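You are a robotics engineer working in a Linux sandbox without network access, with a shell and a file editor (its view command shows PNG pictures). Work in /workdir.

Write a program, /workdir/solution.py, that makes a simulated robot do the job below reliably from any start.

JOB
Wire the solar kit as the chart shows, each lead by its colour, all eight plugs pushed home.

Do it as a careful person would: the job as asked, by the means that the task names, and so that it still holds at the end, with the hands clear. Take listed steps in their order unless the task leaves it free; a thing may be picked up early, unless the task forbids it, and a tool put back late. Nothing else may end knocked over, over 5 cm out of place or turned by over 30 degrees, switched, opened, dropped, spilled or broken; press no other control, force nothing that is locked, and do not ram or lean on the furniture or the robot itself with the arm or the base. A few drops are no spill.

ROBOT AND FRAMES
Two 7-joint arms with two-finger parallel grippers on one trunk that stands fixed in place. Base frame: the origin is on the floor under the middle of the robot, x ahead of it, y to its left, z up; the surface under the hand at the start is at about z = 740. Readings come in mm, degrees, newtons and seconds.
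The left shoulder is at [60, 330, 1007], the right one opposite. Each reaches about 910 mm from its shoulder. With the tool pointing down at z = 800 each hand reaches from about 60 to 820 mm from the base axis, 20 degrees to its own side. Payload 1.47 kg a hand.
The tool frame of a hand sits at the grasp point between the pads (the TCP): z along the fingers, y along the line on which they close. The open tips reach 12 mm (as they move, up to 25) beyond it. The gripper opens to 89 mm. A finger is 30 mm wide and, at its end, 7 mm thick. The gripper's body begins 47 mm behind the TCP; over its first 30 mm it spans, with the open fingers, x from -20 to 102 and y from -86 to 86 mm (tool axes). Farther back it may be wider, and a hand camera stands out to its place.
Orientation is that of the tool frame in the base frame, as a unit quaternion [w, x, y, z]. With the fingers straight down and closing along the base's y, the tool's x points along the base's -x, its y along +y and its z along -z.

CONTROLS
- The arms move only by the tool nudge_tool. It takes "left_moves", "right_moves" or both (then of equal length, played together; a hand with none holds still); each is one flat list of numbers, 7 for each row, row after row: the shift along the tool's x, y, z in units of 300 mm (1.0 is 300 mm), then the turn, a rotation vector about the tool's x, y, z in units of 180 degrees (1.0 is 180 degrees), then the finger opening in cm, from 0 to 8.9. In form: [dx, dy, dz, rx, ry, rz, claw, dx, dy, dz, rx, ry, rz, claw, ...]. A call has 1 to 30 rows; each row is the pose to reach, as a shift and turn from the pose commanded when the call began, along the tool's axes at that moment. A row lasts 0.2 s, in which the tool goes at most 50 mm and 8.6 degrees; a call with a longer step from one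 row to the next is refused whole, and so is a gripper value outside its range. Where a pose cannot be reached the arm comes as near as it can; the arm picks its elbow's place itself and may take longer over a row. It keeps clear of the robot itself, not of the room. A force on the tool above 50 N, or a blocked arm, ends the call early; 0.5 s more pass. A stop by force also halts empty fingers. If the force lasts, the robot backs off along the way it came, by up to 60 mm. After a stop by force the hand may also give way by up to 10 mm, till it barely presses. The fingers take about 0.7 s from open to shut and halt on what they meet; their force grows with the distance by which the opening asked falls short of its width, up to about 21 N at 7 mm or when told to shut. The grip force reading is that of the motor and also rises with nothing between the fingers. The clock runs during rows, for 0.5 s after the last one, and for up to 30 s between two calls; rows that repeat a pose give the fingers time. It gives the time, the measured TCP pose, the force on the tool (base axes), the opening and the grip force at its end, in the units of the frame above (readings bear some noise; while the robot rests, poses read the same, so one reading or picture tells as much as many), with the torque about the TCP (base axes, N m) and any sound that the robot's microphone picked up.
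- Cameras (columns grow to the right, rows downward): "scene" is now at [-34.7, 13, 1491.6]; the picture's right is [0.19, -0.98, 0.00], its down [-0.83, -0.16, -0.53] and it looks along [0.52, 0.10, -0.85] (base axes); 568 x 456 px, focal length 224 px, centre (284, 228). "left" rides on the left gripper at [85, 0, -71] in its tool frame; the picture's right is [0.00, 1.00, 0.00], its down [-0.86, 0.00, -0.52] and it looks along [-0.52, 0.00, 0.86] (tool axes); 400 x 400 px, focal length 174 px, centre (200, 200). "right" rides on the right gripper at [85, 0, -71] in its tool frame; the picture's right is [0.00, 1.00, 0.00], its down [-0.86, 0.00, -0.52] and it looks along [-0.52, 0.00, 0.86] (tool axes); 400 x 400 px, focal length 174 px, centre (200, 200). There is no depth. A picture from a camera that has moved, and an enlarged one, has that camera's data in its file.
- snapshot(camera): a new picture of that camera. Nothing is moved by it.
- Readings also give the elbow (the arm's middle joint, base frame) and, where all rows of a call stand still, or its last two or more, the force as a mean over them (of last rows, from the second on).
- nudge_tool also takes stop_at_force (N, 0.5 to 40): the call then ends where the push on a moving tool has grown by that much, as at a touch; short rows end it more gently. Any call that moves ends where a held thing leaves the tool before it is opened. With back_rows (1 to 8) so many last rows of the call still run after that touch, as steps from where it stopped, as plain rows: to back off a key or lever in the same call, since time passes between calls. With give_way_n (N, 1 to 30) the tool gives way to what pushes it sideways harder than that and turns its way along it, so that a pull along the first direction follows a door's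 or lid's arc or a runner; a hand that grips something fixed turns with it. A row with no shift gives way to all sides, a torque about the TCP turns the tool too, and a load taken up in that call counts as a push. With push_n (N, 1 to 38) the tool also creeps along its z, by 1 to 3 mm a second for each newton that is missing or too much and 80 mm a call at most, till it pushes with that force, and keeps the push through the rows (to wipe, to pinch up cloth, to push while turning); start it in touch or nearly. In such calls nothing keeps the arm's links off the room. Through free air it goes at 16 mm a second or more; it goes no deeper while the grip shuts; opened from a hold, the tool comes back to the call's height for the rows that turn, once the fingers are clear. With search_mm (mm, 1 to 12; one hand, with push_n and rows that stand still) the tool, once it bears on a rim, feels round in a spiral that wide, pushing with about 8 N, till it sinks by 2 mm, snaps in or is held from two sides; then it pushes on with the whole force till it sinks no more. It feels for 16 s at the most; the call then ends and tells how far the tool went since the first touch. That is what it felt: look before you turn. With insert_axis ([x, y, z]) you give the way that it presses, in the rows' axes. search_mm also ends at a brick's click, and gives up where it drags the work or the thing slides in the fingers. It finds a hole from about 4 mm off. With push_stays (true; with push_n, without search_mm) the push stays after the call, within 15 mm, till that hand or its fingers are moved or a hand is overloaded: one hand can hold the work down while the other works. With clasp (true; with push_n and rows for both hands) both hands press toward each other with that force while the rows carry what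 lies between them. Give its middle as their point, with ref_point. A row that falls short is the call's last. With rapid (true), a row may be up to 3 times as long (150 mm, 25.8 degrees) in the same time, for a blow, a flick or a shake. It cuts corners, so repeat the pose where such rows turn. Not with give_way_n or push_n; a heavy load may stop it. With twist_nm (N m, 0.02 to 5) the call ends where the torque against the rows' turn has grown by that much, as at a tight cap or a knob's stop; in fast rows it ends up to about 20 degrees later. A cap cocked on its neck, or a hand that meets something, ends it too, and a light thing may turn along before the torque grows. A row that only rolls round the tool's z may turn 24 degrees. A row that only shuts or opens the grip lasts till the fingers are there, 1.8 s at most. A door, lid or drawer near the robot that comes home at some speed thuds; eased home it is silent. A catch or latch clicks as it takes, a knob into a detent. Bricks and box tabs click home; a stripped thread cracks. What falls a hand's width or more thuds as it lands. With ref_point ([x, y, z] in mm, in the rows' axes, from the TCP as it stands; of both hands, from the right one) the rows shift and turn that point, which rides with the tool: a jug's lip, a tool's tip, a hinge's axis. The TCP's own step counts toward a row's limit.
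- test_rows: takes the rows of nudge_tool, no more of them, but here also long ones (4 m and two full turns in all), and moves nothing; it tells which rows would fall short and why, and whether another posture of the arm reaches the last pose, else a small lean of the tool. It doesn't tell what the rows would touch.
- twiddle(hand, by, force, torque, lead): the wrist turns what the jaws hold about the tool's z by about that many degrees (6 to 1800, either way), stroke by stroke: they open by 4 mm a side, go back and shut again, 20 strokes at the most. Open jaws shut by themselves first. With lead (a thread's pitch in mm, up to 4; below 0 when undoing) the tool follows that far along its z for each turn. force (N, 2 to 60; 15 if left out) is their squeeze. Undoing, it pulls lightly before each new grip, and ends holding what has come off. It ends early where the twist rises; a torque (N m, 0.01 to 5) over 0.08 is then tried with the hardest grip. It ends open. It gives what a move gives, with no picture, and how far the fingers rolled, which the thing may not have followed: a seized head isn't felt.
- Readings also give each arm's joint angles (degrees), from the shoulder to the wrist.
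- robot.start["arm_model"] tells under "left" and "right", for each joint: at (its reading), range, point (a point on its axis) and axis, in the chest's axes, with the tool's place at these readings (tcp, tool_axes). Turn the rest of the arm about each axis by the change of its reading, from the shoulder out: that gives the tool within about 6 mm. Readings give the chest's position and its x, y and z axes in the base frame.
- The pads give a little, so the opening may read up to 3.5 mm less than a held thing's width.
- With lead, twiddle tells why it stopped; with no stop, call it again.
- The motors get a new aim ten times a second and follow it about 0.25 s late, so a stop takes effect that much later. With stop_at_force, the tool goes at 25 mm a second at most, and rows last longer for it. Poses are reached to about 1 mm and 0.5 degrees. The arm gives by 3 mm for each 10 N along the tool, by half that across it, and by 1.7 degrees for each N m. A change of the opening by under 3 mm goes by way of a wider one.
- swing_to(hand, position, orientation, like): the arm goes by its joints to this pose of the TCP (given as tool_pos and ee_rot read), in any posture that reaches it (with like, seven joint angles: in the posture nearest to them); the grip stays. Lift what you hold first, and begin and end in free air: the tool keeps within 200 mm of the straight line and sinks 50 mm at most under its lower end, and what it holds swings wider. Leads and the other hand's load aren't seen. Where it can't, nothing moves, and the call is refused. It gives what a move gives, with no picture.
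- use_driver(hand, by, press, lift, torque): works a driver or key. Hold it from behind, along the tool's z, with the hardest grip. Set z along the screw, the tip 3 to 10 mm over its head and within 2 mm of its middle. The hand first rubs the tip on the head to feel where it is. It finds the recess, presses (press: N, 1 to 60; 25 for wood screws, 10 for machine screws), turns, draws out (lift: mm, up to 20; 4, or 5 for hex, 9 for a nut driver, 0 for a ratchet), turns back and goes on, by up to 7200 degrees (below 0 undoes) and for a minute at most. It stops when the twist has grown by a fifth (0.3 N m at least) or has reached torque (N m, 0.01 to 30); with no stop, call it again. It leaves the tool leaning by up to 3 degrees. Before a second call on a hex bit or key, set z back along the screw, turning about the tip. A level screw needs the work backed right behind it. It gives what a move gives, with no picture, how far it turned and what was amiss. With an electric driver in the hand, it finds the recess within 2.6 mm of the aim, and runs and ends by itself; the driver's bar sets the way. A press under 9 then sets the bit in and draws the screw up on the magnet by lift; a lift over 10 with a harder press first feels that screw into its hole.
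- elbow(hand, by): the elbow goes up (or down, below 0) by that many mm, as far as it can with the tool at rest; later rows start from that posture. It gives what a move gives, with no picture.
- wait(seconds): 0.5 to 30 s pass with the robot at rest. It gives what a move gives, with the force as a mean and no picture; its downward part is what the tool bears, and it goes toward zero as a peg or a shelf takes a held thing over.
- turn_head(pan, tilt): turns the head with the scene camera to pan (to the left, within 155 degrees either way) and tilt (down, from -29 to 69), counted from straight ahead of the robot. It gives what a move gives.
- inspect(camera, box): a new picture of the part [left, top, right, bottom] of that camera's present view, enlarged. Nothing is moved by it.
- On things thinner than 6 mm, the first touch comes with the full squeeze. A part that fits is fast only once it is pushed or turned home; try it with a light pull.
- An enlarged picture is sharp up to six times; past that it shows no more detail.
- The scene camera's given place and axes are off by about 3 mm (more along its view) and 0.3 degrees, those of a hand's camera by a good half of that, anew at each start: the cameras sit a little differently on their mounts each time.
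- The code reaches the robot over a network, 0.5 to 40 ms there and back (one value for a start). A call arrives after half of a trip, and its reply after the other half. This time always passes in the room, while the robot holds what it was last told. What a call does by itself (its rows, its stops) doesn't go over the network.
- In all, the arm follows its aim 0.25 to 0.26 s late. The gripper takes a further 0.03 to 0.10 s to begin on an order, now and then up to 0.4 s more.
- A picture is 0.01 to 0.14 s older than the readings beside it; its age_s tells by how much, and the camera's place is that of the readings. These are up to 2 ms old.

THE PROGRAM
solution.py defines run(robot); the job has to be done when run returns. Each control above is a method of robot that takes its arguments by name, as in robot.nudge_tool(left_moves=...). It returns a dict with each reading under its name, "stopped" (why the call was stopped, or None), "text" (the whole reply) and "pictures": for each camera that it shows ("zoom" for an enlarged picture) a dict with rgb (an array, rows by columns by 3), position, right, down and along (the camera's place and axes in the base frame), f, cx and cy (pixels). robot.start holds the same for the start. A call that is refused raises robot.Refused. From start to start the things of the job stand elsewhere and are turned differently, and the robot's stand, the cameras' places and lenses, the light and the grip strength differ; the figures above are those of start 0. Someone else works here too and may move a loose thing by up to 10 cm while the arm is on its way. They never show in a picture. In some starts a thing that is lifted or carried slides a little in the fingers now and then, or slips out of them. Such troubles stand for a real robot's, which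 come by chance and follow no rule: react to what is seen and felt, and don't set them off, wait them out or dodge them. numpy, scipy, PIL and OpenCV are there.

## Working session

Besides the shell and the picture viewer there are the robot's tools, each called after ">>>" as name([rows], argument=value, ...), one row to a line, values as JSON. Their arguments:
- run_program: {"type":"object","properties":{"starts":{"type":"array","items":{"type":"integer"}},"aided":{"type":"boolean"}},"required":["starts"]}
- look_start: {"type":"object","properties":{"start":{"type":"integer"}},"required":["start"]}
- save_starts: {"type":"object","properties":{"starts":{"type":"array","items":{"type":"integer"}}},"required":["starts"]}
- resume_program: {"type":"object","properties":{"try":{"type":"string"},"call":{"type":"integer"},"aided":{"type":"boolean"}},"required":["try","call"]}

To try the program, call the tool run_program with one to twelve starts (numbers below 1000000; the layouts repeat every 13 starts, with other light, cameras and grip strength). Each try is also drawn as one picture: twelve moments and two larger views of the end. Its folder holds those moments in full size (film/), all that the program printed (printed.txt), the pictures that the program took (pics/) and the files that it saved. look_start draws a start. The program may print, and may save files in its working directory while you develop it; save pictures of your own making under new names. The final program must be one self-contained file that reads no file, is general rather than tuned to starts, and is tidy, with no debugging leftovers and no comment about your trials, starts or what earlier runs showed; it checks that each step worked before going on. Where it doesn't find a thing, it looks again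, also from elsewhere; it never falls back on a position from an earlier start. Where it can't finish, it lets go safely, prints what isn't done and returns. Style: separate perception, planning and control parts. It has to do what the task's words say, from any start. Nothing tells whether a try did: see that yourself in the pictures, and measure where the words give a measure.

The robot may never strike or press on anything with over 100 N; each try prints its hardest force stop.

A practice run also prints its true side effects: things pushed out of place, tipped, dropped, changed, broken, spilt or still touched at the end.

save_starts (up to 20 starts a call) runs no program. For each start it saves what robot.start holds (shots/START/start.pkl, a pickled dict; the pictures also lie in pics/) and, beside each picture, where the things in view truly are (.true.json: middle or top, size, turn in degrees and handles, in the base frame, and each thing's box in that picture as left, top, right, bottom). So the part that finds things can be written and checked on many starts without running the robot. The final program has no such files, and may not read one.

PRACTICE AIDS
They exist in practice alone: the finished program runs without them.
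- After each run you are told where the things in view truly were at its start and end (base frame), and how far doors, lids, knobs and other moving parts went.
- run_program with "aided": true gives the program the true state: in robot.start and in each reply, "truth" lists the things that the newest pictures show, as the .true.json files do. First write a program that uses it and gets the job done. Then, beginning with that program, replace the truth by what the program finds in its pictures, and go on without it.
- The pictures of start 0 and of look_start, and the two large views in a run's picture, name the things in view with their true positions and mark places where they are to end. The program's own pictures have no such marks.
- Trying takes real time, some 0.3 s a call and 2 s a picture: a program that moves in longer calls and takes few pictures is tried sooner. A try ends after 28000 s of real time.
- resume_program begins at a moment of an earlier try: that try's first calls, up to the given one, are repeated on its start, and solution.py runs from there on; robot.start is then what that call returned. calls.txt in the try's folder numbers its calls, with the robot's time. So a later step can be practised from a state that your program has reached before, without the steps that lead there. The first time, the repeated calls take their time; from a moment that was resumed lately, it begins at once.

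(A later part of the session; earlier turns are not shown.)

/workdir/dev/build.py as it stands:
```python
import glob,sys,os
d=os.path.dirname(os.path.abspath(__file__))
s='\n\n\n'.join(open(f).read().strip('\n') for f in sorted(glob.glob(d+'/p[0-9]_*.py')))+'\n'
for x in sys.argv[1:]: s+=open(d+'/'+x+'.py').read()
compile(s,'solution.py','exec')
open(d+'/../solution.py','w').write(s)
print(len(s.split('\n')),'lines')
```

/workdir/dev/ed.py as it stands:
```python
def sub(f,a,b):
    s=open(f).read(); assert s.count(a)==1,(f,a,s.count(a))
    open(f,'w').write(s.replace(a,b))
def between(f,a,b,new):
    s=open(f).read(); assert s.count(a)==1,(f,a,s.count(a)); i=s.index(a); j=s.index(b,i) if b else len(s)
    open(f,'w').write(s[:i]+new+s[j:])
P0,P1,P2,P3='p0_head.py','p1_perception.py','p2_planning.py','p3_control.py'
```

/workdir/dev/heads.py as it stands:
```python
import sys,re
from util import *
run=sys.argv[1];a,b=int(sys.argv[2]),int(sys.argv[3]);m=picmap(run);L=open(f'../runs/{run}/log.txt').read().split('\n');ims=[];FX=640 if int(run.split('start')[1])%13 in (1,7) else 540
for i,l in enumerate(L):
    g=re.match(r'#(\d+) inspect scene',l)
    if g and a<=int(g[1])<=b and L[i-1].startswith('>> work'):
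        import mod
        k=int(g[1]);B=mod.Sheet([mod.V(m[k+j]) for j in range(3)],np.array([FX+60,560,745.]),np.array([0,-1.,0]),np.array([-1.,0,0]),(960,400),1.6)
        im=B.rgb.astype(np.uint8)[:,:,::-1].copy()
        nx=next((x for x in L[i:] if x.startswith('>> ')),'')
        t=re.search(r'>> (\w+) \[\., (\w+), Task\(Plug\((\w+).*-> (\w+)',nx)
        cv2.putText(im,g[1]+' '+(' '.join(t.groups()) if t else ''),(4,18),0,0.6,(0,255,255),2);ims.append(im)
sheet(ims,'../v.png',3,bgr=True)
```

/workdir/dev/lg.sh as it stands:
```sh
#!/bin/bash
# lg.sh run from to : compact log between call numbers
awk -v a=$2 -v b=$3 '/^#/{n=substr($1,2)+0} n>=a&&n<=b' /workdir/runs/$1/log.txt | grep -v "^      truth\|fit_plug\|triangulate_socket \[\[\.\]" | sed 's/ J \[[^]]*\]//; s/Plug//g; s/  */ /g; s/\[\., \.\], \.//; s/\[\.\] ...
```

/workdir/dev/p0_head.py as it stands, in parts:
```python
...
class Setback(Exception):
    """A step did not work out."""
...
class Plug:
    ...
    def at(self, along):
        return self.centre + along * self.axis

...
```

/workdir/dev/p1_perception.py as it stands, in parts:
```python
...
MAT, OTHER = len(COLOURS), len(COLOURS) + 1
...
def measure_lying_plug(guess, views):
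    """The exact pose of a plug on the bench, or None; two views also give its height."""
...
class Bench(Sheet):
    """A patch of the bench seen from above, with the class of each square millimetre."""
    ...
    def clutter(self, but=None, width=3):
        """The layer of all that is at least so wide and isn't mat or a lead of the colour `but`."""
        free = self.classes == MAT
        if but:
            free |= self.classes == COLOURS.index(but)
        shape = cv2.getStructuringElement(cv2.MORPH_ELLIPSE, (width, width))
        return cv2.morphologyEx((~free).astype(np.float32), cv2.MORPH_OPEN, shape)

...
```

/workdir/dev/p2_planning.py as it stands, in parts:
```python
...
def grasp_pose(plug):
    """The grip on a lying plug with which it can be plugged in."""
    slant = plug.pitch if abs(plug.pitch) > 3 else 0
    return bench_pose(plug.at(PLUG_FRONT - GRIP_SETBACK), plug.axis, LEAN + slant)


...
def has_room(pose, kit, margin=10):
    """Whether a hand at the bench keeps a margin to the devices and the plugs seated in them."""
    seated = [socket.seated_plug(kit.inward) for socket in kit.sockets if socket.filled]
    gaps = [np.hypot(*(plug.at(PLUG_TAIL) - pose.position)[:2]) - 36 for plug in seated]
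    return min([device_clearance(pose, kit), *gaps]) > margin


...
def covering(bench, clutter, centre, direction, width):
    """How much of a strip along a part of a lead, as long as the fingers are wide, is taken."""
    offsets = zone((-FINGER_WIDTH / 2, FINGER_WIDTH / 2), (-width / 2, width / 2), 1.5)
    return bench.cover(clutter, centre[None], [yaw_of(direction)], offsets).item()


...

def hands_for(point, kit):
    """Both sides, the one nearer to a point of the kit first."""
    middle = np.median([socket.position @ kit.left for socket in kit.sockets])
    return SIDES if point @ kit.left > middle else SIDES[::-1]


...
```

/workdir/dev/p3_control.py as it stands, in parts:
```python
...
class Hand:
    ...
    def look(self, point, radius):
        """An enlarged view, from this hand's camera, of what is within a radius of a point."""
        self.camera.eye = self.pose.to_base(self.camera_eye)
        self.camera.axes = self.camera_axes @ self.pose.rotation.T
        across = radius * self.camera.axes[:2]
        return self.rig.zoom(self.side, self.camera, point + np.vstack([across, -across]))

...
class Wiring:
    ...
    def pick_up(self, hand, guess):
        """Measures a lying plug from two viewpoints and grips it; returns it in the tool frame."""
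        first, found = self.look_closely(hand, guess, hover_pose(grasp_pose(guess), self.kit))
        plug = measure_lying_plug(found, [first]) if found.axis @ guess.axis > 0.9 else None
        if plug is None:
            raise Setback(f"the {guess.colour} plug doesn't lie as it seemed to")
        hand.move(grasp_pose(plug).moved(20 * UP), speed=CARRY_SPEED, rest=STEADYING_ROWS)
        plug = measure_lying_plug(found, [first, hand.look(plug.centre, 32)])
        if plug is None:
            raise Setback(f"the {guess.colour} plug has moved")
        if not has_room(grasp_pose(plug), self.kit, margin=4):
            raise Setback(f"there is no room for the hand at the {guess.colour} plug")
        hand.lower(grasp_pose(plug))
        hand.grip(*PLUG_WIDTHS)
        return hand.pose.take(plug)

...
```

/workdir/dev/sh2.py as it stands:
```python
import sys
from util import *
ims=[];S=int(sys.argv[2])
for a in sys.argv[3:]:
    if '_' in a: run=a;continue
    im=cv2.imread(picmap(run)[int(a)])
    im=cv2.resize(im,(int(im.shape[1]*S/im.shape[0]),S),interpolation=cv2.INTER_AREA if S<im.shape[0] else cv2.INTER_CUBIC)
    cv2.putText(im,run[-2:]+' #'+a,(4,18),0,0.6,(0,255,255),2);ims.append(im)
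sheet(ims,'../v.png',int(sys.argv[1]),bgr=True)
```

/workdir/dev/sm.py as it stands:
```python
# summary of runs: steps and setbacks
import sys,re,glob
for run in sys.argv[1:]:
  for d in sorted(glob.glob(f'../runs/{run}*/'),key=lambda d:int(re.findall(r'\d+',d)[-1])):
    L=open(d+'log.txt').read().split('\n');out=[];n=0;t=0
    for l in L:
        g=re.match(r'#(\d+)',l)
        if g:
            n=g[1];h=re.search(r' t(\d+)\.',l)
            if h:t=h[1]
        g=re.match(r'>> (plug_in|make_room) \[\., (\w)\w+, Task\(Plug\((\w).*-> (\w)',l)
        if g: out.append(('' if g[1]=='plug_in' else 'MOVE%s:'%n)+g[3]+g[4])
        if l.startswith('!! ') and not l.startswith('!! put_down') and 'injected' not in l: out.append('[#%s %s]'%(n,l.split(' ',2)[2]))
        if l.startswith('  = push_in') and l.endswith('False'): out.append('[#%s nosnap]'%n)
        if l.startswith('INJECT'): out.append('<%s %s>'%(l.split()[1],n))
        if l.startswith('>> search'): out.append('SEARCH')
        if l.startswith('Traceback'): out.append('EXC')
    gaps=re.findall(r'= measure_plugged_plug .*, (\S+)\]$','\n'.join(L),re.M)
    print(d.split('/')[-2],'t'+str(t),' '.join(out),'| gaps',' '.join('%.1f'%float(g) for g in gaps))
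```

View /workdir/v.png

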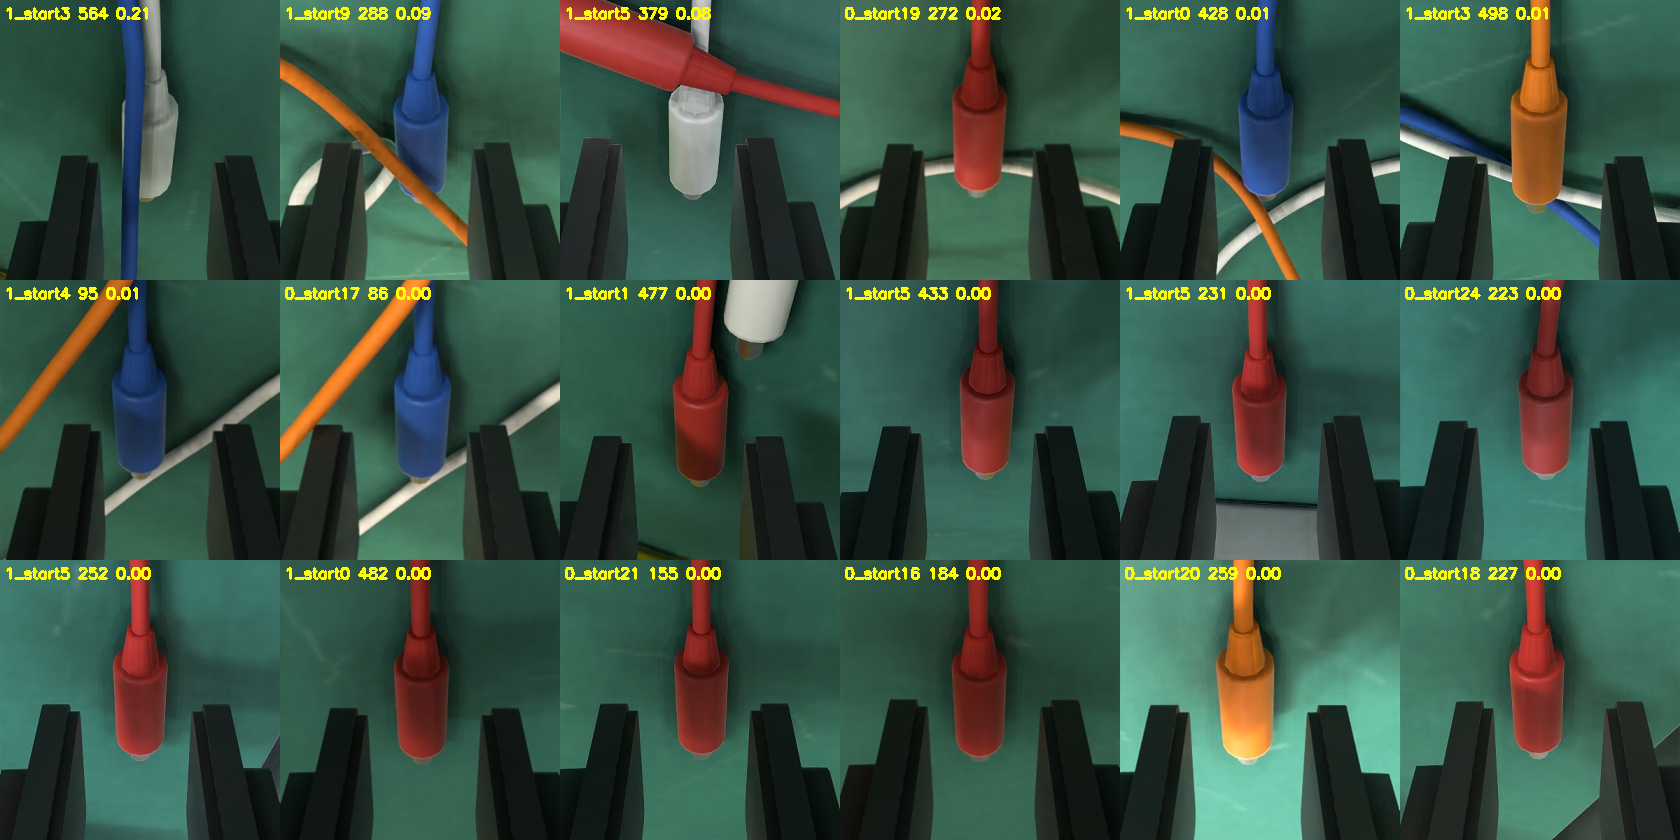

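```bash
cd /workdir/dev; python - <<'EOF'
from ed import *
sub(P2,'''def hands_for(''','''def is_overlaid(view, plug):
    """Whether a hand's view shows another lead where the fingers would take it along."""
    patch = Bench([view], plug.centre, plug.axis, (60, 60))
    leads = patch.clutter(plug.colour) * (patch.classes != OTHER)
    return covering(patch, leads, plug.at(-4), plug.axis, 20) > 0.05


def hands_for(''')
sub(P3,'''        plug = measure_lying_plug(found, [first, hand.look(plug.centre, 32)])
        if plug is None:
            raise Setback(f"the {guess.colour} plug has moved")
        if not has_room(grasp_pose(plug), self.kit, margin=4):
''','''        second = hand.look(plug.centre, 32)
        plug = measure_lying_plug(found, [first, second])
        if plug is None:
            raise Setback(f"the {guess.colour} plug has moved")
        if is_overlaid(second, plug) or not has_room(grasp_pose(plug), self.kit, margin=4):
''')
EOF
./lg.sh 011_start2 176 182 200; grep -n "fit_plug" ../runs/011_start2/log.txt | awk -F: '$1>0' > /dev/null; awk '/^#/{n=substr($1,2)+0} (n==182||n==227||n==246)' ../runs/011_start2/log.txt | cut -c1-330; python sh2.py 3 450 011_start2 182 227 246
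```

```text
#176 test right every row is in reach
>> plug_in [., right, Task((blue [389.3 24.3 746. ] yaw 0.0 pitch 0.0) -> C)]
#177 nudge r t183.9 n10 [ 487.1 -189.6 860.7] F [-0.5 0.1 -0.5] w 21.9 0.0 
#178 inspect right
#179 nudge r t185.7 n6 [ 487. -288.3 862.5] F [ 0. -0.1 -0.3] w 21.9 0.2 
#180 inspect right
 = triangulate_socket [[., .], [ 539.7 -233.6 777.9], [ 1. 0. -0.]] -> [ 539.7 -226.8 780.6]
#181 nudge r t188.2 n10 [380.1 -26.5 832.9] F [0.1 0.8 0.9] w 21.9 0.1 
#182 inspect right
 = measure_lying_plug [(blue [391.3 33. 746. ] yaw 7.5 pitch 0.0), [.]] -> None
!! plug_in the blue plug doesn't lie as it seemed to
#182 inspect right
      truth r [501.0, 409.0, 746.0] y-5.0 t90; r [492.0, 309.0, 746.0] y-5.0 t90; w [413.0, 83.0, 746.0] y2.0 t90; w [524.0, -160.0, 782.0] y0.0 t90; b [524.0, 60.0, 782.0] y0.0 t90; b [389.0, 27.0, 746.0] y2.0 t90; o [524.0, 10.0, 782.0] y0.0 t90; o [524.0, -90.0, 782.0] y0.0 t90
  = fit_plug [Plug(blue [391.3  33.  746. ] yaw 7.5 pitch 0.0), [.], [[5.  0.7 0. ], [-0.7  5.   0. ]]] -> [Plug(blue [391.   33.3 746. ] yaw 9.3 pitch 0.1), [0.067, 0.062, 0.250]]
  = fit_plug [Plug(blue [391.7  32.2 748.8] yaw 10.8 pitch -9.9), [.], [[5.  0.7 0. ], [-0.7  5.   0. ]]] -> [Plug(blue [393.3  33.6 748.7] yaw 12.8 pitch -9.8), [0.000, 0.125, 0.400]]
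  = fit_plug [Plug(blue [392.3  31.6 750.7] yaw 13.3 pitch -17.2), [.], [[5.  0.7 0. ], [-0.7  5.   0. ]]] -> [Plug(blue [389.2  32.1 750.7] yaw 14.5 pitch -16.9), [0.067, 0.125, 0.450]]
  = measure_lying_plug [Plug(blue [391.3  33.  746. ] yaw 7.5 pitch 0.0), [.]] -> None
!! plug_in the blue plug doesn't lie as it seemed to
#227 inspect right
      truth r [502.0, 407.0, 746.0] y19.0 t90; r [524.0, 160.0, 782.0] y0.0 t90; w [413.0, 83.0, 746.0] y2.0 t90; w [524.0, -160.0, 782.0] y0.0 t90; b [524.0, 60.0, 782.0] y0.0 t90; b [389.0, 27.0, 746.0] y2.0 t90; o [524.0, 10.0, 782.0] y0.0 t90; o [524.0, -90.0, 782.0] y0.0 t90
  = fit_plug [Plug(blue [393.3  35.  746. ] yaw 7.5 pitch 0.0), [.], [[5.  0.7 0. ], [-0.7  5.   0. ]]] -> [Plug(blue [393.1  35.2 746. ] yaw 12.0 pitch 0.0), [0.067, 0.062, 0.350]]
  = fit_plug [Plug(blue [393.7  34.2 748.7] yaw 10.6 pitch -9.9), [.], [[5.  0.7 0. ], [-0.7  5.   0. ]]] -> [Plug(blue [392.8  34.9 748.7] yaw 16.0 pitch -9.7), [0.067, 0.062, 0.450]]
  = fit_plug [Plug(blue [394.3  33.7 750.7] yaw 13.0 pitch -17.2), [.], [[5.  0.7 0. ], [-0.7  5.   0. ]]] -> [Plug(blue [389.6  32.8 750.7] yaw 14.6 pitch -17.1), [0.067, 0.125, 0.450]]
  = measure_lying_plug [Plug(blue [393.3  35.  746. ] yaw 7.5 pitch 0.0), [.]] -> None
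!! plug_in the blue plug doesn't lie as it seemed to
#246 inspect left
      truth r [502.0, 407.0, 746.0] y19.0 t90; r [524.0, 160.0, 782.0] y0.0 t90; w [493.0, 109.0, 790.0] y-2.0 t87; w [524.0, -160.0, 782.0] y0.0 t90; b [524.0, 60.0, 782.0] y0.0 t90; b [406.0, 28.0, 751.0] y-60.0 t70; o [524.0, 10.0, 782.0] y0.0 t90; o [524.0, -90.0, 782.0] y0.0 t90
  = fit_plug [Plug(white [494.1 108.8 788.6] yaw -0.0 pitch 0.2), [.], [[ 0.  3. -0.], [-1.6  0.  -2.5]]] -> [Plug(white [494.5 109.2 789.3] yaw -0.2 pitch 0.0), [0.467, 0.188, 0.750]]
  = measure_held_plug [Plug(white [494.1 108.8 788.6] yaw -0.0 pitch 0.2), .] -> None
>> put_down [., left, Task(Plug(white [413.2  78.3 746. ] yaw 0.0 pitch 0.0) -> 1)]
  = free_spot [., Task(Plug(white [413.2  78.3 746. ] yaw 0.0 pitch 0.0) -> 1), ., [464.2 110.2 814.8]] -> Plug(white [438.4 -30.6 746. ] yaw 0.1 pitch -0.0)
```

View /workdir/v.png

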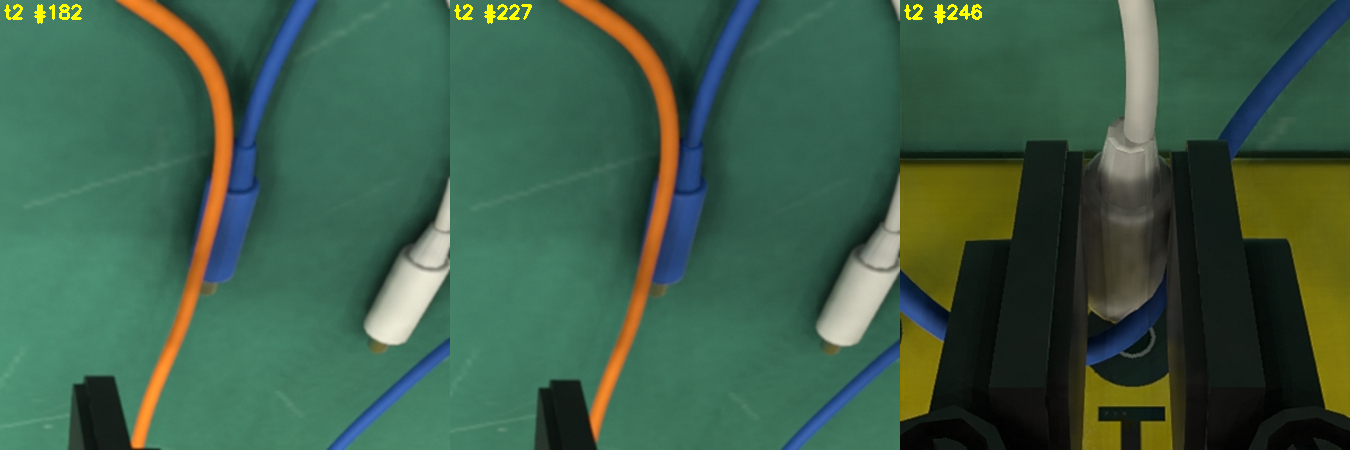

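```bash
cd /workdir/dev; python build.py dbg
```

```text
1601 lines
```

>>> run_program(starts=[26,27,28,29,30,31,32,33,34,35,36,37])

```text
start 26: the program ran to its end; ended at 741 s after 689 calls; force stops 0; side effects: none; picture: runs/013_start26/film.png
truly, at the start (base frame, mm): red lead middle [266.0, 344.0, 742.0]; red plug middle [397.0, 364.0, 746.0], turned -103.0 degrees; red plug middle [374.0, 267.0, 746.0], turned -103.0 degrees; white lead middle [345.0, 41.0, 742.0]; white plug middle [427.0, 60.0, 746.0], turned -66.0 degrees; white plug middle [468.0, -32.0, 746.0], turned -66.0 degrees; blue lead middle [247.0, 101.0, 742.0]; blue plug middle [379.0, 109.0, 746.0], turned -109.0 degrees; blue plug middle [347.0, 15.0, 746.0], turned -109.0 degrees; orange lead middle [304.0, -126.0, 742.0]; orange plug middle [432.0, -156.0, 746.0], turned -125.0 degrees; orange plug middle [375.0, -238.0, 746.0], turned -125.0 degrees
truly, at the end (base frame, mm): red lead middle [407.0, 249.0, 761.0]; red plug middle [524.0, 330.0, 783.0], turned -90.0 degrees; red plug middle [524.0, 160.0, 782.0], turned -90.0 degrees; white lead middle [432.0, -6.0, 762.0]; white plug middle [524.0, 110.0, 782.0], turned -89.0 degrees; white plug middle [524.0, -160.0, 782.0], turned -90.0 degrees; blue lead middle [424.0, -82.0, 759.0]; blue plug middle [523.0, 59.0, 783.0], turned -87.0 degrees; blue plug middle [523.0, -228.0, 782.0], turned -95.0 degrees; orange lead middle [486.0, -160.0, 770.0]; orange plug middle [498.0, -61.0, 763.0], turned -31.0 degrees; orange plug middle [524.0, -90.0, 782.0], turned -89.0 degrees; lantern cell middle [333.0, -530.0, 769.0], turned -90.0 degrees; lantern cell middle [333.0, -575.0, 769.0], turned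 -90.0 degrees; lamp tower middle [463.0, -540.0, 760.0], turned -90.0 degrees; lantern cell middle [333.0, -620.0, 769.0], turned -90.0 degrees
Setback: the white plug missed socket B.
Setback: the right hand can't get at the blue plug.
Setback: the right hand can't get at the orange plug.
Setback: the left hand can't get at the blue plug.
Setback: the left hand can't get at the orange plug.
Setback: the right hand can't get at the blue plug.
Setback: the right hand can't get at the orange plug.
Setback: the left hand can't get at the blue plug.
Setback: the left hand can't get at the orange plug.
Setback: the right hand can't get at the blue plug.
Setback: the right hand can't get at the orange plug.
Setback: the left hand can't get at the blue plug.
Setback: the left hand can't get at the orange plug.
Setback: the right hand can't get at the blue plug.
Setback: the right hand can't get at the orange plug.
Setback: the left hand can't get at the blue plug.
Setback: the left hand can't get at the orange plug.
Setback: the right hand can't get at the blue plug.
Setback: the right hand can't get at the orange plug.
Setback: the left hand can't get at the blue plug.
Setback: the left hand can't get at the orange plug.
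Setback: the right hand can't get at the blue plug.
Setback: the right hand can't get at the orange plug.
Setback: the left hand can't get at the blue plug.
Setback: the left hand can't get at the orange plug.
Setback: the right hand can't get at the blue plug.
Setback: the right hand can't get at the orange plug.
Setback: the left hand can't get at the blue plug.
Setback: the left hand can't get at the orange plug.
Setback: the right hand can't get at the blue plug.
Setback: the right hand can't get at the orange plug.
Setback: the left hand can't get at the orange plug.
Setback: the right hand can't get at the blue plug.
Setback: the right hand can't get at the orange plug.
Setback: the left hand can't get at the orange plug.
Setback: the right hand can't get at the blue plug.
Setback: the right hand can't get at the orange plug.
Setback: the right hand can't get at the blue plug.
Not done: the red plug in socket PANEL isn't known to be home.
Not done: the red plug in socket SOLAR isn't known to be home.
Not done: the white plug in socket 1 isn't known to be home.
Not done: the blue plug in socket 2 isn't known to be home.
Not done: the orange plug in socket 3 is missing.
Not done: the orange plug in socket A isn't known to be home.
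Not done: the white plug in socket B isn't known to be home.
Not done: the blue plug in socket C is missing.
clock 741.0

start 27: the program ran to its end; ended at 425 s after 399 calls; force stops 0; side effects: none; picture: runs/013_start27/film.png
truly, at the start (base frame, mm): red lead middle [418.0, 349.0, 743.0]; red plug middle [519.0, 438.0, 746.0], turned -69.0 degrees; red plug middle [547.0, 347.0, 746.0], turned -70.0 degrees; white lead middle [466.0, 269.0, 743.0]; white plug middle [598.0, 280.0, 746.0], turned -108.0 degrees; white plug middle [568.0, 184.0, 746.0], turned -108.0 degrees; blue lead middle [452.0, -17.0, 742.0]; blue plug middle [576.0, 28.0, 746.0], turned -92.0 degrees; blue plug middle [572.0, -72.0, 746.0], turned -92.0 degrees; orange lead middle [378.0, -79.0, 743.0]; orange plug middle [498.0, -22.0, 746.0], turned -87.0 degrees; orange plug middle [503.0, -122.0, 746.0], turned -87.0 degrees
truly, at the end (base frame, mm): red lead middle [524.0, 254.0, 760.0]; red plug middle [624.0, 380.0, 782.0], turned -90.0 degrees; red plug middle [623.0, 210.0, 783.0], turned -89.0 degrees; white lead middle [531.0, 51.0, 767.0]; white plug middle [624.0, 160.0, 782.0], turned -89.0 degrees; white plug middle [624.0, -110.0, 782.0], turned -90.0 degrees; blue lead middle [525.0, -35.0, 763.0]; blue plug middle [624.0, 110.0, 782.0], turned -90.0 degrees; blue plug middle [624.0, -180.0, 782.0], turned -90.0 degrees; orange lead middle [504.0, 13.0, 757.0]; orange plug middle [624.0, 60.0, 782.0], turned -89.0 degrees; orange plug middle [624.0, -40.0, 782.0], turned -89.0 degrees; lantern cell middle [433.0, -480.0, 769.0], turned -90.0 degrees; lantern cell middle [433.0, -525.0, 769.0], turned -90.0 degrees; lantern cell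 middle [433.0, -570.0, 769.0], turned -90.0 degrees; lamp tower middle [563.0, -490.0, 760.0], turned -90.0 degrees
Setback: the right hand stopped: out of reach.
All eight plugs are home.
clock 425.0

start 28: the program ran to its end; ended at 391 s after 368 calls; force stops 0; side effects: none; picture: runs/013_start28/film.png
truly, at the start (base frame, mm): red lead middle [374.0, 370.0, 742.0]; red plug middle [501.0, 409.0, 746.0], turned -95.0 degrees; red plug middle [492.0, 309.0, 746.0], turned -95.0 degrees; white lead middle [280.0, 59.0, 742.0]; white plug middle [411.0, 81.0, 746.0], turned -103.0 degrees; white plug middle [388.0, -17.0, 746.0], turned -103.0 degrees; blue lead middle [279.0, 108.0, 743.0]; blue plug middle [409.0, 131.0, 746.0], turned -102.0 degrees; blue plug middle [388.0, 33.0, 746.0], turned -103.0 degrees; orange lead middle [263.0, -103.0, 742.0]; orange plug middle [395.0, -118.0, 746.0], turned -119.0 degrees; orange plug middle [346.0, -206.0, 746.0], turned -119.0 degrees
truly, at the end (base frame, mm): red lead middle [407.0, 249.0, 760.0]; red plug middle [524.0, 330.0, 782.0], turned -90.0 degrees; red plug middle [524.0, 160.0, 782.0], turned -90.0 degrees; white lead middle [421.0, -24.0, 760.0]; white plug middle [523.0, 110.0, 783.0], turned -91.0 degrees; white plug middle [524.0, -160.0, 782.0], turned -90.0 degrees; blue lead middle [425.0, -84.0, 761.0]; blue plug middle [524.0, 60.0, 782.0], turned -90.0 degrees; blue plug middle [524.0, -230.0, 782.0], turned -90.0 degrees; orange lead middle [407.0, -39.0, 761.0]; orange plug middle [524.0, 10.0, 783.0], turned -91.0 degrees; orange plug middle [524.0, -90.0, 782.0], turned -90.0 degrees; lantern cell middle [333.0, -530.0, 769.0], turned -90.0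 degrees; lantern cell middle [333.0, -575.0, 769.0], turned -90.0 degrees; lamp tower middle [463.0, -540.0, 760.0], turned -90.0 degrees; lantern cell middle [333.0, -620.0, 769.0], turned -90.0 degrees
All eight plugs are home.
clock 390.7

start 29: the program ran to its end; ended at 354 s after 340 calls; force stops 0; side effects: none; picture: runs/013_start29/film.png
truly, at the start (base frame, mm): red lead middle [283.0, 289.0, 742.0]; red plug middle [387.0, 371.0, 746.0], turned -74.0 degrees; red plug middle [415.0, 275.0, 746.0], turned -74.0 degrees; white lead middle [283.0, 37.0, 743.0]; white plug middle [413.0, 69.0, 746.0], turned -91.0 degrees; white plug middle [395.0, -31.0, 746.0], turned -97.0 degrees; blue lead middle [283.0, 50.0, 744.0]; blue plug middle [404.0, 117.0, 746.0], turned -83.0 degrees; blue plug middle [402.0, 22.0, 746.0], turned -82.0 degrees; orange lead middle [279.0, -291.0, 742.0]; orange plug middle [349.0, -178.0, 746.0], turned -54.0 degrees; orange plug middle [408.0, -260.0, 746.0], turned -54.0 degrees
truly, at the end (base frame, mm): red lead middle [407.0, 242.0, 761.0]; red plug middle [524.0, 330.0, 783.0], turned -89.0 degrees; red plug middle [524.0, 160.0, 782.0], turned -90.0 degrees; white lead middle [424.0, -38.0, 761.0]; white plug middle [524.0, 110.0, 782.0], turned -90.0 degrees; white plug middle [524.0, -160.0, 782.0], turned -90.0 degrees; blue lead middle [426.0, -77.0, 764.0]; blue plug middle [523.0, 60.0, 782.0], turned -90.0 degrees; blue plug middle [524.0, -230.0, 782.0], turned -91.0 degrees; orange lead middle [406.0, -57.0, 760.0]; orange plug middle [524.0, 10.0, 782.0], turned -89.0 degrees; orange plug middle [523.0, -90.0, 783.0], turned -90.0 degrees; lantern cell middle [333.0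, -530.0, 769.0], turned -90.0 degrees; lantern cell middle [333.0, -575.0, 769.0], turned -90.0 degrees; lamp tower middle [463.0, -540.0, 760.0], turned -90.0 degrees; lantern cell middle [333.0, -620.0, 769.0], turned -90.0 degrees
All eight plugs are home.
clock 353.8

start 30: the program ran to its end; ended at 387 s after 363 calls; force stops 0; side effects: none; picture: runs/013_start30/film.png
truly, at the start (base frame, mm): red lead middle [316.0, 223.0, 742.0]; red plug middle [453.0, 228.0, 746.0], turned -110.0 degrees; red plug middle [404.0, 122.0, 746.0], turned -111.0 degrees; white lead middle [363.0, 114.0, 743.0]; white plug middle [488.0, 160.0, 746.0], turned -93.0 degrees; white plug middle [484.0, 60.0, 746.0], turned -91.0 degrees; blue lead middle [275.0, 4.0, 743.0]; blue plug middle [339.0, 119.0, 746.0], turned -46.0 degrees; blue plug middle [401.0, 43.0, 746.0], turned -52.0 degrees; orange lead middle [331.0, -176.0, 742.0]; orange plug middle [450.0, -119.0, 746.0], turned -87.0 degrees; orange plug middle [456.0, -219.0, 746.0], turned -87.0 degrees
truly, at the end (base frame, mm): red lead middle [407.0, 242.0, 759.0]; red plug middle [523.0, 330.0, 781.0], turned -90.0 degrees; red plug middle [524.0, 160.0, 782.0], turned -91.0 degrees; white lead middle [423.0, -36.0, 762.0]; white plug middle [523.0, 110.0, 782.0], turned -90.0 degrees; white plug middle [524.0, -160.0, 782.0], turned -90.0 degrees; blue lead middle [426.0, -76.0, 764.0]; blue plug middle [524.0, 60.0, 782.0], turned -90.0 degrees; blue plug middle [524.0, -230.0, 782.0], turned -90.0 degrees; orange lead middle [405.0, -45.0, 757.0]; orange plug middle [524.0, 10.0, 782.0], turned -90.0 degrees; orange plug middle [524.0, -90.0, 782.0], turned -90.0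 degrees; lantern cell middle [333.0, -530.0, 769.0], turned -90.0 degrees; lantern cell middle [333.0, -575.0, 769.0], turned -90.0 degrees; lamp tower middle [463.0, -540.0, 760.0], turned -90.0 degrees; lantern cell middle [333.0, -620.0, 769.0], turned -90.0 degrees
All eight plugs are home.
clock 387.3

start 31: the program ran to its end; ended at 366 s after 343 calls; force stops 0; side effects: none; picture: runs/013_start31/film.png
truly, at the start (base frame, mm): red lead middle [365.0, 356.0, 742.0]; red plug middle [481.0, 419.0, 746.0], turned -84.0 degrees; red plug middle [492.0, 320.0, 746.0], turned -84.0 degrees; white lead middle [358.0, 186.0, 742.0]; white plug middle [490.0, 187.0, 746.0], turned -112.0 degrees; white plug middle [453.0, 94.0, 746.0], turned -112.0 degrees; blue lead middle [330.0, -36.0, 742.0]; blue plug middle [448.0, 24.0, 746.0], turned -85.0 degrees; blue plug middle [457.0, -76.0, 746.0], turned -85.0 degrees; orange lead middle [287.0, -175.0, 742.0]; orange plug middle [418.0, -154.0, 746.0], turned -103.0 degrees; orange plug middle [395.0, -252.0, 746.0], turned -103.0 degrees
truly, at the end (base frame, mm): red lead middle [407.0, 243.0, 760.0]; red plug middle [524.0, 330.0, 782.0], turned -91.0 degrees; red plug middle [524.0, 160.0, 782.0], turned -90.0 degrees; white lead middle [420.0, -23.0, 762.0]; white plug middle [524.0, 110.0, 782.0], turned -90.0 degrees; white plug middle [524.0, -160.0, 782.0], turned -90.0 degrees; blue lead middle [426.0, -84.0, 759.0]; blue plug middle [524.0, 60.0, 782.0], turned -90.0 degrees; blue plug middle [524.0, -230.0, 782.0], turned -90.0 degrees; orange lead middle [404.0, -43.0, 760.0]; orange plug middle [524.0, 10.0, 782.0], turned -90.0 degrees; orange plug middle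 [524.0, -90.0, 782.0], turned -89.0 degrees; lantern cell middle [333.0, -530.0, 769.0], turned -90.0 degrees; lantern cell middle [333.0, -575.0, 769.0], turned -90.0 degrees; lamp tower middle [463.0, -540.0, 760.0], turned -90.0 degrees; lantern cell middle [333.0, -620.0, 769.0], turned -90.0 degrees
All eight plugs are home.
clock 365.8

start 32: the program ran to its end; ended at 378 s after 349 calls; force stops 0; side effects: none; picture: runs/013_start32/film.png
truly, at the start (base frame, mm): red lead middle [335.0, 267.0, 743.0]; red plug middle [468.0, 301.0, 746.0], turned -93.0 degrees; red plug middle [445.0, 200.0, 746.0], turned -96.0 degrees; white lead middle [302.0, 180.0, 742.0]; white plug middle [414.0, 253.0, 746.0], turned -80.0 degrees; white plug middle [432.0, 154.0, 746.0], turned -80.0 degrees; blue lead middle [266.0, 24.0, 742.0]; blue plug middle [390.0, 72.0, 746.0], turned -91.0 degrees; blue plug middle [388.0, -28.0, 746.0], turned -91.0 degrees; orange lead middle [274.0, -153.0, 742.0]; orange plug middle [401.0, -117.0, 746.0], turned -96.0 degrees; orange plug middle [390.0, -216.0, 746.0], turned -96.0 degrees
truly, at the end (base frame, mm): red lead middle [407.0, 300.0, 760.0]; red plug middle [524.0, 380.0, 782.0], turned -90.0 degrees; red plug middle [524.0, 210.0, 782.0], turned -90.0 degrees; white lead middle [420.0, 29.0, 762.0]; white plug middle [524.0, 160.0, 781.0], turned -90.0 degrees; white plug middle [524.0, -110.0, 782.0], turned -90.0 degrees; blue lead middle [426.0, -34.0, 759.0]; blue plug middle [524.0, 110.0, 782.0], turned -90.0 degrees; blue plug middle [524.0, -180.0, 782.0], turned -91.0 degrees; orange lead middle [404.0, 15.0, 758.0]; orange plug middle [524.0, 60.0, 782.0], turned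 -90.0 degrees; orange plug middle [524.0, -40.0, 782.0], turned -91.0 degrees; lantern cell middle [333.0, -480.0, 769.0], turned -90.0 degrees; lantern cell middle [333.0, -525.0, 769.0], turned -90.0 degrees; lantern cell middle [333.0, -570.0, 769.0], turned -90.0 degrees; lamp tower middle [463.0, -490.0, 760.0], turned -90.0 degrees
All eight plugs are home.
clock 377.6

start 33: the program ran to its end; ended at 350 s after 334 calls; force stops 0; side effects: none; picture: runs/013_start33/film.png
truly, at the start (base frame, mm): red lead middle [456.0, 180.0, 742.0]; red plug middle [572.0, 244.0, 746.0], turned -83.0 degrees; red plug middle [584.0, 145.0, 746.0], turned -83.0 degrees; white lead middle [450.0, 58.0, 742.0]; white plug middle [581.0, 77.0, 746.0], turned -104.0 degrees; white plug middle [557.0, -21.0, 746.0], turned -104.0 degrees; blue lead middle [451.0, -10.0, 743.0]; blue plug middle [577.0, 30.0, 746.0], turned -94.0 degrees; blue plug middle [570.0, -70.0, 746.0], turned -94.0 degrees; orange lead middle [372.0, -130.0, 742.0]; orange plug middle [504.0, -119.0, 746.0], turned -108.0 degrees; orange plug middle [474.0, -215.0, 746.0], turned -108.0 degrees
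truly, at the end (base frame, mm): red lead middle [507.0, 249.0, 761.0]; red plug middle [624.0, 330.0, 782.0], turned -91.0 degrees; red plug middle [624.0, 160.0, 783.0], turned -91.0 degrees; white lead middle [524.0, -38.0, 759.0]; white plug middle [624.0, 110.0, 782.0], turned -89.0 degrees; white plug middle [624.0, -160.0, 782.0], turned -90.0 degrees; blue lead middle [527.0, -77.0, 762.0]; blue plug middle [624.0, 60.0, 782.0], turned -90.0 degrees; blue plug middle [624.0, -230.0, 782.0], turned -90.0 degrees; orange lead middle [504.0, -33.0, 761.0]; orange plug middle [624.0, 10.0, 782.0], turned -90.0 degrees; orange plug middle [624.0, -90.0, 783.0], turned -90.0 degrees; lantern cell middle [433.0, -530.0, 769.0], turned -90.0 degrees; lantern cell middle [433.0, -575.0, 769.0], turned -90.0 degrees; lantern cell middle [433.0, -620.0, 769.0], turned -90.0 degrees; lamp tower middle [563.0, -540.0, 760.0], turned -90.0 degrees
All eight plugs are home.
clock 350.4

start 34: the program ran to its end; ended at 454 s after 410 calls; force stops 0; side effects: none; picture: runs/013_start34/film.png
truly, at the start (base frame, mm): red lead middle [261.0, 261.0, 743.0]; red plug middle [388.0, 315.0, 746.0], turned -88.0 degrees; red plug middle [378.0, 217.0, 746.0], turned -89.0 degrees; white lead middle [348.0, 70.0, 742.0]; white plug middle [430.0, 175.0, 746.0], turned -60.0 degrees; white plug middle [479.0, 87.0, 746.0], turned -60.0 degrees; blue lead middle [274.0, 145.0, 744.0]; blue plug middle [405.0, 124.0, 746.0], turned -120.0 degrees; blue plug middle [353.0, 39.0, 746.0], turned -122.0 degrees; orange lead middle [263.0, -132.0, 742.0]; orange plug middle [378.0, -66.0, 746.0], turned -82.0 degrees; orange plug middle [391.0,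 -165.0, 746.0], turned -82.0 degrees
truly, at the end (base frame, mm): red lead middle [419.0, 212.0, 758.0]; red plug middle [524.0, 330.0, 782.0], turned -90.0 degrees; red plug middle [524.0, 160.0, 782.0], turned -89.0 degrees; white lead middle [427.0, -44.0, 758.0]; white plug middle [524.0, 109.0, 782.0], turned -89.0 degrees; white plug middle [523.0, -161.0, 781.0], turned -88.0 degrees; blue lead middle [428.0, -86.0, 760.0]; blue plug middle [523.0, 60.0, 781.0], turned -92.0 degrees; blue plug middle [523.0, -230.0, 783.0], turned -89.0 degrees; orange lead middle [424.0, -82.0, 755.0]; orange plug middle [524.0, 10.0, 782.0], turned -90.0 degrees; orange plug middle [524.0, -90.0, 782.0], turned -90.0 degrees; lantern cell middle [333.0, -530.0, 769.0], turned -90.0 degrees; lantern cell middle [333.0, -575.0, 769.0], turned -90.0 degrees; lamp tower middle [463.0, -540.0, 760.0], turned -90.0 degrees; lantern cell middle [333.0, -620.0, 769.0], turned -90.0 degrees
All eight plugs are home.
clock 454.2

start 35: the program ran to its end; ended at 743 s after 683 calls; force stops 0; side effects: none; picture: runs/013_start35/film.png
truly, at the start (base frame, mm): red lead middle [314.0, 326.0, 742.0]; red plug middle [426.0, 397.0, 746.0], turned -80.0 degrees; red plug middle [444.0, 298.0, 746.0], turned -80.0 degrees; white lead middle [337.0, 201.0, 742.0]; white plug middle [464.0, 239.0, 746.0], turned -95.0 degrees; white plug middle [454.0, 140.0, 746.0], turned -95.0 degrees; blue lead middle [367.0, 30.0, 742.0]; blue plug middle [492.0, 75.0, 746.0], turned -92.0 degrees; blue plug middle [488.0, -25.0, 746.0], turned -92.0 degrees; orange lead middle [281.0, -275.0, 742.0]; orange plug middle [367.0, -174.0, 746.0], turned -63.0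 degrees; orange plug middle [413.0, -264.0, 746.0], turned -63.0 degrees
truly, at the end (base frame, mm): red lead middle [406.0, 245.0, 761.0]; red plug middle [524.0, 330.0, 782.0], turned -89.0 degrees; red plug middle [524.0, 160.0, 783.0], turned -91.0 degrees; white lead middle [425.0, -43.0, 765.0]; white plug middle [523.0, 109.0, 782.0], turned -85.0 degrees; white plug middle [524.0, -160.0, 782.0], turned -91.0 degrees; blue lead middle [426.0, -84.0, 759.0]; blue plug middle [524.0, 60.0, 782.0], turned -90.0 degrees; blue plug middle [524.0, -230.0, 782.0], turned -90.0 degrees; orange lead middle [405.0, -48.0, 758.0]; orange plug middle [524.0, 10.0, 782.0], turned -90.0 degrees; orange plug middle [524.0, -90.0, 782.0], turned -90.0 degrees; lantern cell middle [333.0, -530.0, 769.0], turned -90.0 degrees; lantern cell middle [333.0, -575.0, 769.0], turned -90.0 degrees; lamp tower middle [463.0, -540.0, 760.0], turned -90.0 degrees; lantern cell middle [333.0, -620.0, 769.0], turned -90.0 degrees
Setback: the fingers closed to 6.8 mm.
Setback: something is under the fingers.
Setback: the fingers closed to 6.3 mm.
Setback: the fingers closed to 11.6 mm.
All eight plugs are home.
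clock 742.6

start 36: the program ran to its end; ended at 439 s after 398 calls; force stops 0; side effects: none; picture: runs/013_start36/film.png
truly, at the start (base frame, mm): red lead middle [277.0, 341.0, 742.0]; red plug middle [407.0, 319.0, 746.0], turned -122.0 degrees; red plug middle [355.0, 234.0, 746.0], turned -122.0 degrees; white lead middle [361.0, 52.0, 742.0]; white plug middle [490.0, 75.0, 746.0], turned -100.0 degrees; white plug middle [471.0, -23.0, 746.0], turned -98.0 degrees; blue lead middle [294.0, 53.0, 743.0]; blue plug middle [380.0, 139.0, 746.0], turned -67.0 degrees; blue plug middle [432.0, 62.0, 746.0], turned -75.0 degrees; orange lead middle [326.0, -198.0, 742.0]; orange plug middle [452.0, -158.0, 746.0], turned -95.0 degrees; orange plug middle [444.0, -258.0, 746.0], turned -95.0 degrees
truly, at the end (base frame, mm): red lead middle [407.0, 247.0, 759.0]; red plug middle [524.0, 330.0, 782.0], turned -90.0 degrees; red plug middle [524.0, 160.0, 782.0], turned -90.0 degrees; white lead middle [420.0, -23.0, 763.0]; white plug middle [524.0, 110.0, 782.0], turned -90.0 degrees; white plug middle [524.0, -160.0, 782.0], turned -90.0 degrees; blue lead middle [426.0, -86.0, 761.0]; blue plug middle [524.0, 60.0, 782.0], turned -90.0 degrees; blue plug middle [524.0, -230.0, 782.0], turned -90.0 degrees; orange lead middle [435.0, 1.0, 758.0]; orange plug middle [524.0, 10.0, 782.0], turned -90.0 degrees; orange plug middle [523.0, -89.0, 781.0], turned -93.0 degrees; lantern cell middle [333.0, -530.0, 769.0], turned -90.0 degrees; lantern cell middle [333.0, -575.0, 769.0], turned -90.0 degrees; lamp tower middle [463.0, -540.0, 760.0], turned -90.0 degrees; lantern cell middle [333.0, -620.0, 769.0], turned -90.0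 degrees
Setback: the fingers closed to 7.0 mm.
All eight plugs are home.
clock 438.8

start 37: the program ran to its end; ended at 352 s after 338 calls; force stops 0; side effects: none; picture: runs/013_start37/film.png
truly, at the start (base frame, mm): red lead middle [247.0, 267.0, 742.0]; red plug middle [377.0, 243.0, 746.0], turned -123.0 degrees; red plug middle [323.0, 159.0, 746.0], turned -123.0 degrees; white lead middle [338.0, -4.0, 743.0]; white plug middle [458.0, 49.0, 746.0], turned -86.0 degrees; white plug middle [464.0, -51.0, 746.0], turned -87.0 degrees; blue lead middle [328.0, -67.0, 742.0]; blue plug middle [446.0, -12.0, 746.0], turned -85.0 degrees; blue plug middle [454.0, -112.0, 746.0], turned -85.0 degrees; orange lead middle [343.0, -199.0, 742.0]; orange plug middle [473.0, -176.0, 746.0], turned -102.0 degrees; orange plug middle [452.0, -274.0, 746.0], turned -102.0 degrees
truly, at the end (base frame, mm): red lead middle [407.0, 242.0, 760.0]; red plug middle [524.0, 330.0, 782.0], turned -90.0 degrees; red plug middle [524.0, 160.0, 782.0], turned -91.0 degrees; white lead middle [421.0, -24.0, 760.0]; white plug middle [524.0, 110.0, 782.0], turned -90.0 degrees; white plug middle [524.0, -160.0, 782.0], turned -89.0 degrees; blue lead middle [426.0, -83.0, 760.0]; blue plug middle [524.0, 60.0, 782.0], turned -90.0 degrees; blue plug middle [524.0, -230.0, 782.0], turned -90.0 degrees; orange lead middle [404.0, -34.0, 761.0]; orange plug middle [524.0, 10.0, 782.0], turned -90.0 degrees; orange plug middle [524.0, -90.0, 782.0], turned -90.0 degrees; lantern cell middle [333.0, -530.0, 769.0], turned -90.0 degrees; lantern cell middle [333.0, -575.0, 769.0], turned -90.0 degrees; lamp tower middle [463.0, -540.0, 760.0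], turned -90.0 degrees; lantern cell middle [333.0, -620.0, 769.0], turned -90.0 degrees
All eight plugs are home.
clock 352.4
```

```bash
cd /workdir/dev; python sm.py 013 | cut -c1-420; python heads.py 013_start26 0 420
```

```text
013_start26 t739 w1 oA o3 rP rS bC wB [#277 nosnap] [#283 the white plug missed socket B] b2 wB MOVE370:bC [#372 the right hand can't get at the blue plug] MOVE377:o3 [#379 the right hand can't get at the orange plug] MOVE384:bC [#386 the left hand can't get at the blue plug] MOVE391:o3 [#393 the left hand can't get at the orange plug] MOVE398:bC [#400 the right hand can't get at the blue plug] MOVE405:o3 [#407 the r
013_start27 t424 o3 bC w1 oA wB [#173 the right hand stopped: out of reach] b2 rP rS MOVE296:wB MOVE310:wB wB [#381 nosnap] | gaps 0.1 0.0 0.9 -0.4 -0.4 -0.2 -0.1 0.2 -0.3
013_start28 t389 wB b2 rP bC w1 oA MOVE242:rS rS MOVE294:o3 o3 | gaps 0.1 -0.1 -0.3 -0.3 -0.3 -0.3 0.2 -0.4
013_start29 t352 wB b2 oA bC w1 rS rP o3 | gaps 0.1 -0.3 -0.6 -0.1 -0.3 -0.2 0.0 -0.3
013_start30 t386 w1 o3 oA wB rS rP MOVE238:bC b2 MOVE291:bC bC | gaps 0.4 -0.0 -0.3 -0.3 -0.3 -0.2 0.1 -0.2
013_start31 t364 w1 b2 o3 bC wB oA rS rP | gaps 0.2 -0.1 -0.3 -0.3 -0.4 -0.3 0.1 -0.4
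013_start32 t376 w1 rP b2 o3 bC oA wB MOVE276:rS rS | gaps 0.1 -0.1 -0.0 -0.3 -0.3 -0.3 -0.2 -0.3
013_start33 t349 rP rS w1 b2 o3 wB bC oA | gaps 0.1 -0.1 -0.2 -0.3 -0.4 -0.4 -0.0 -0.2
013_start34 t453 o3 oA wB w1 rP rS MOVE237:bC bC MOVE292:b2 MOVE308:b2 MOVE323:b2 b2 [#392 nosnap] | gaps 0.0 -0.2 0.7 -0.3 -0.0 -0.4 -0.3 0.5 0.0
013_start35 t741 b2 bC w1 oA o3 rS rP MOVE278:wB MOVE292:wB MOVE309:wB MOVE323:wB MOVE338:wB MOVE353:wB MOVE369:wB [#378 the fingers closed to 6.8 mm] MOVE385:wB MOVE401:wB MOVE417:wB MOVE431:wB MOVE448:wB MOVE462:wB [#467 something is under the fingers] MOVE472:wB MOVE488:wB [#497 the fingers closed to 6.3 mm] MOVE503:wB [#512 the fingers closed to 11.6 mm] MOVE519:wB MOVE534:rS rS MOVE589:wB wB [#665 nosnap] | gaps
013_start36 t437 w1 oA o3 bC rP rS b2 MOVE278:wB [#285 the fingers closed to 7.0 mm] MOVE292:wB MOVE308:wB wB [#388 nosnap] | gaps 0.1 0.1 -0.4 -0.3 -0.2 1.1 0.6 -0.0 -0.3
013_start37 t351 w1 b2 o3 bC wB rS rP oA | gaps -0.1 -0.1 -0.4 -0.4 -0.4 -0.4 0.3 -0.4
```

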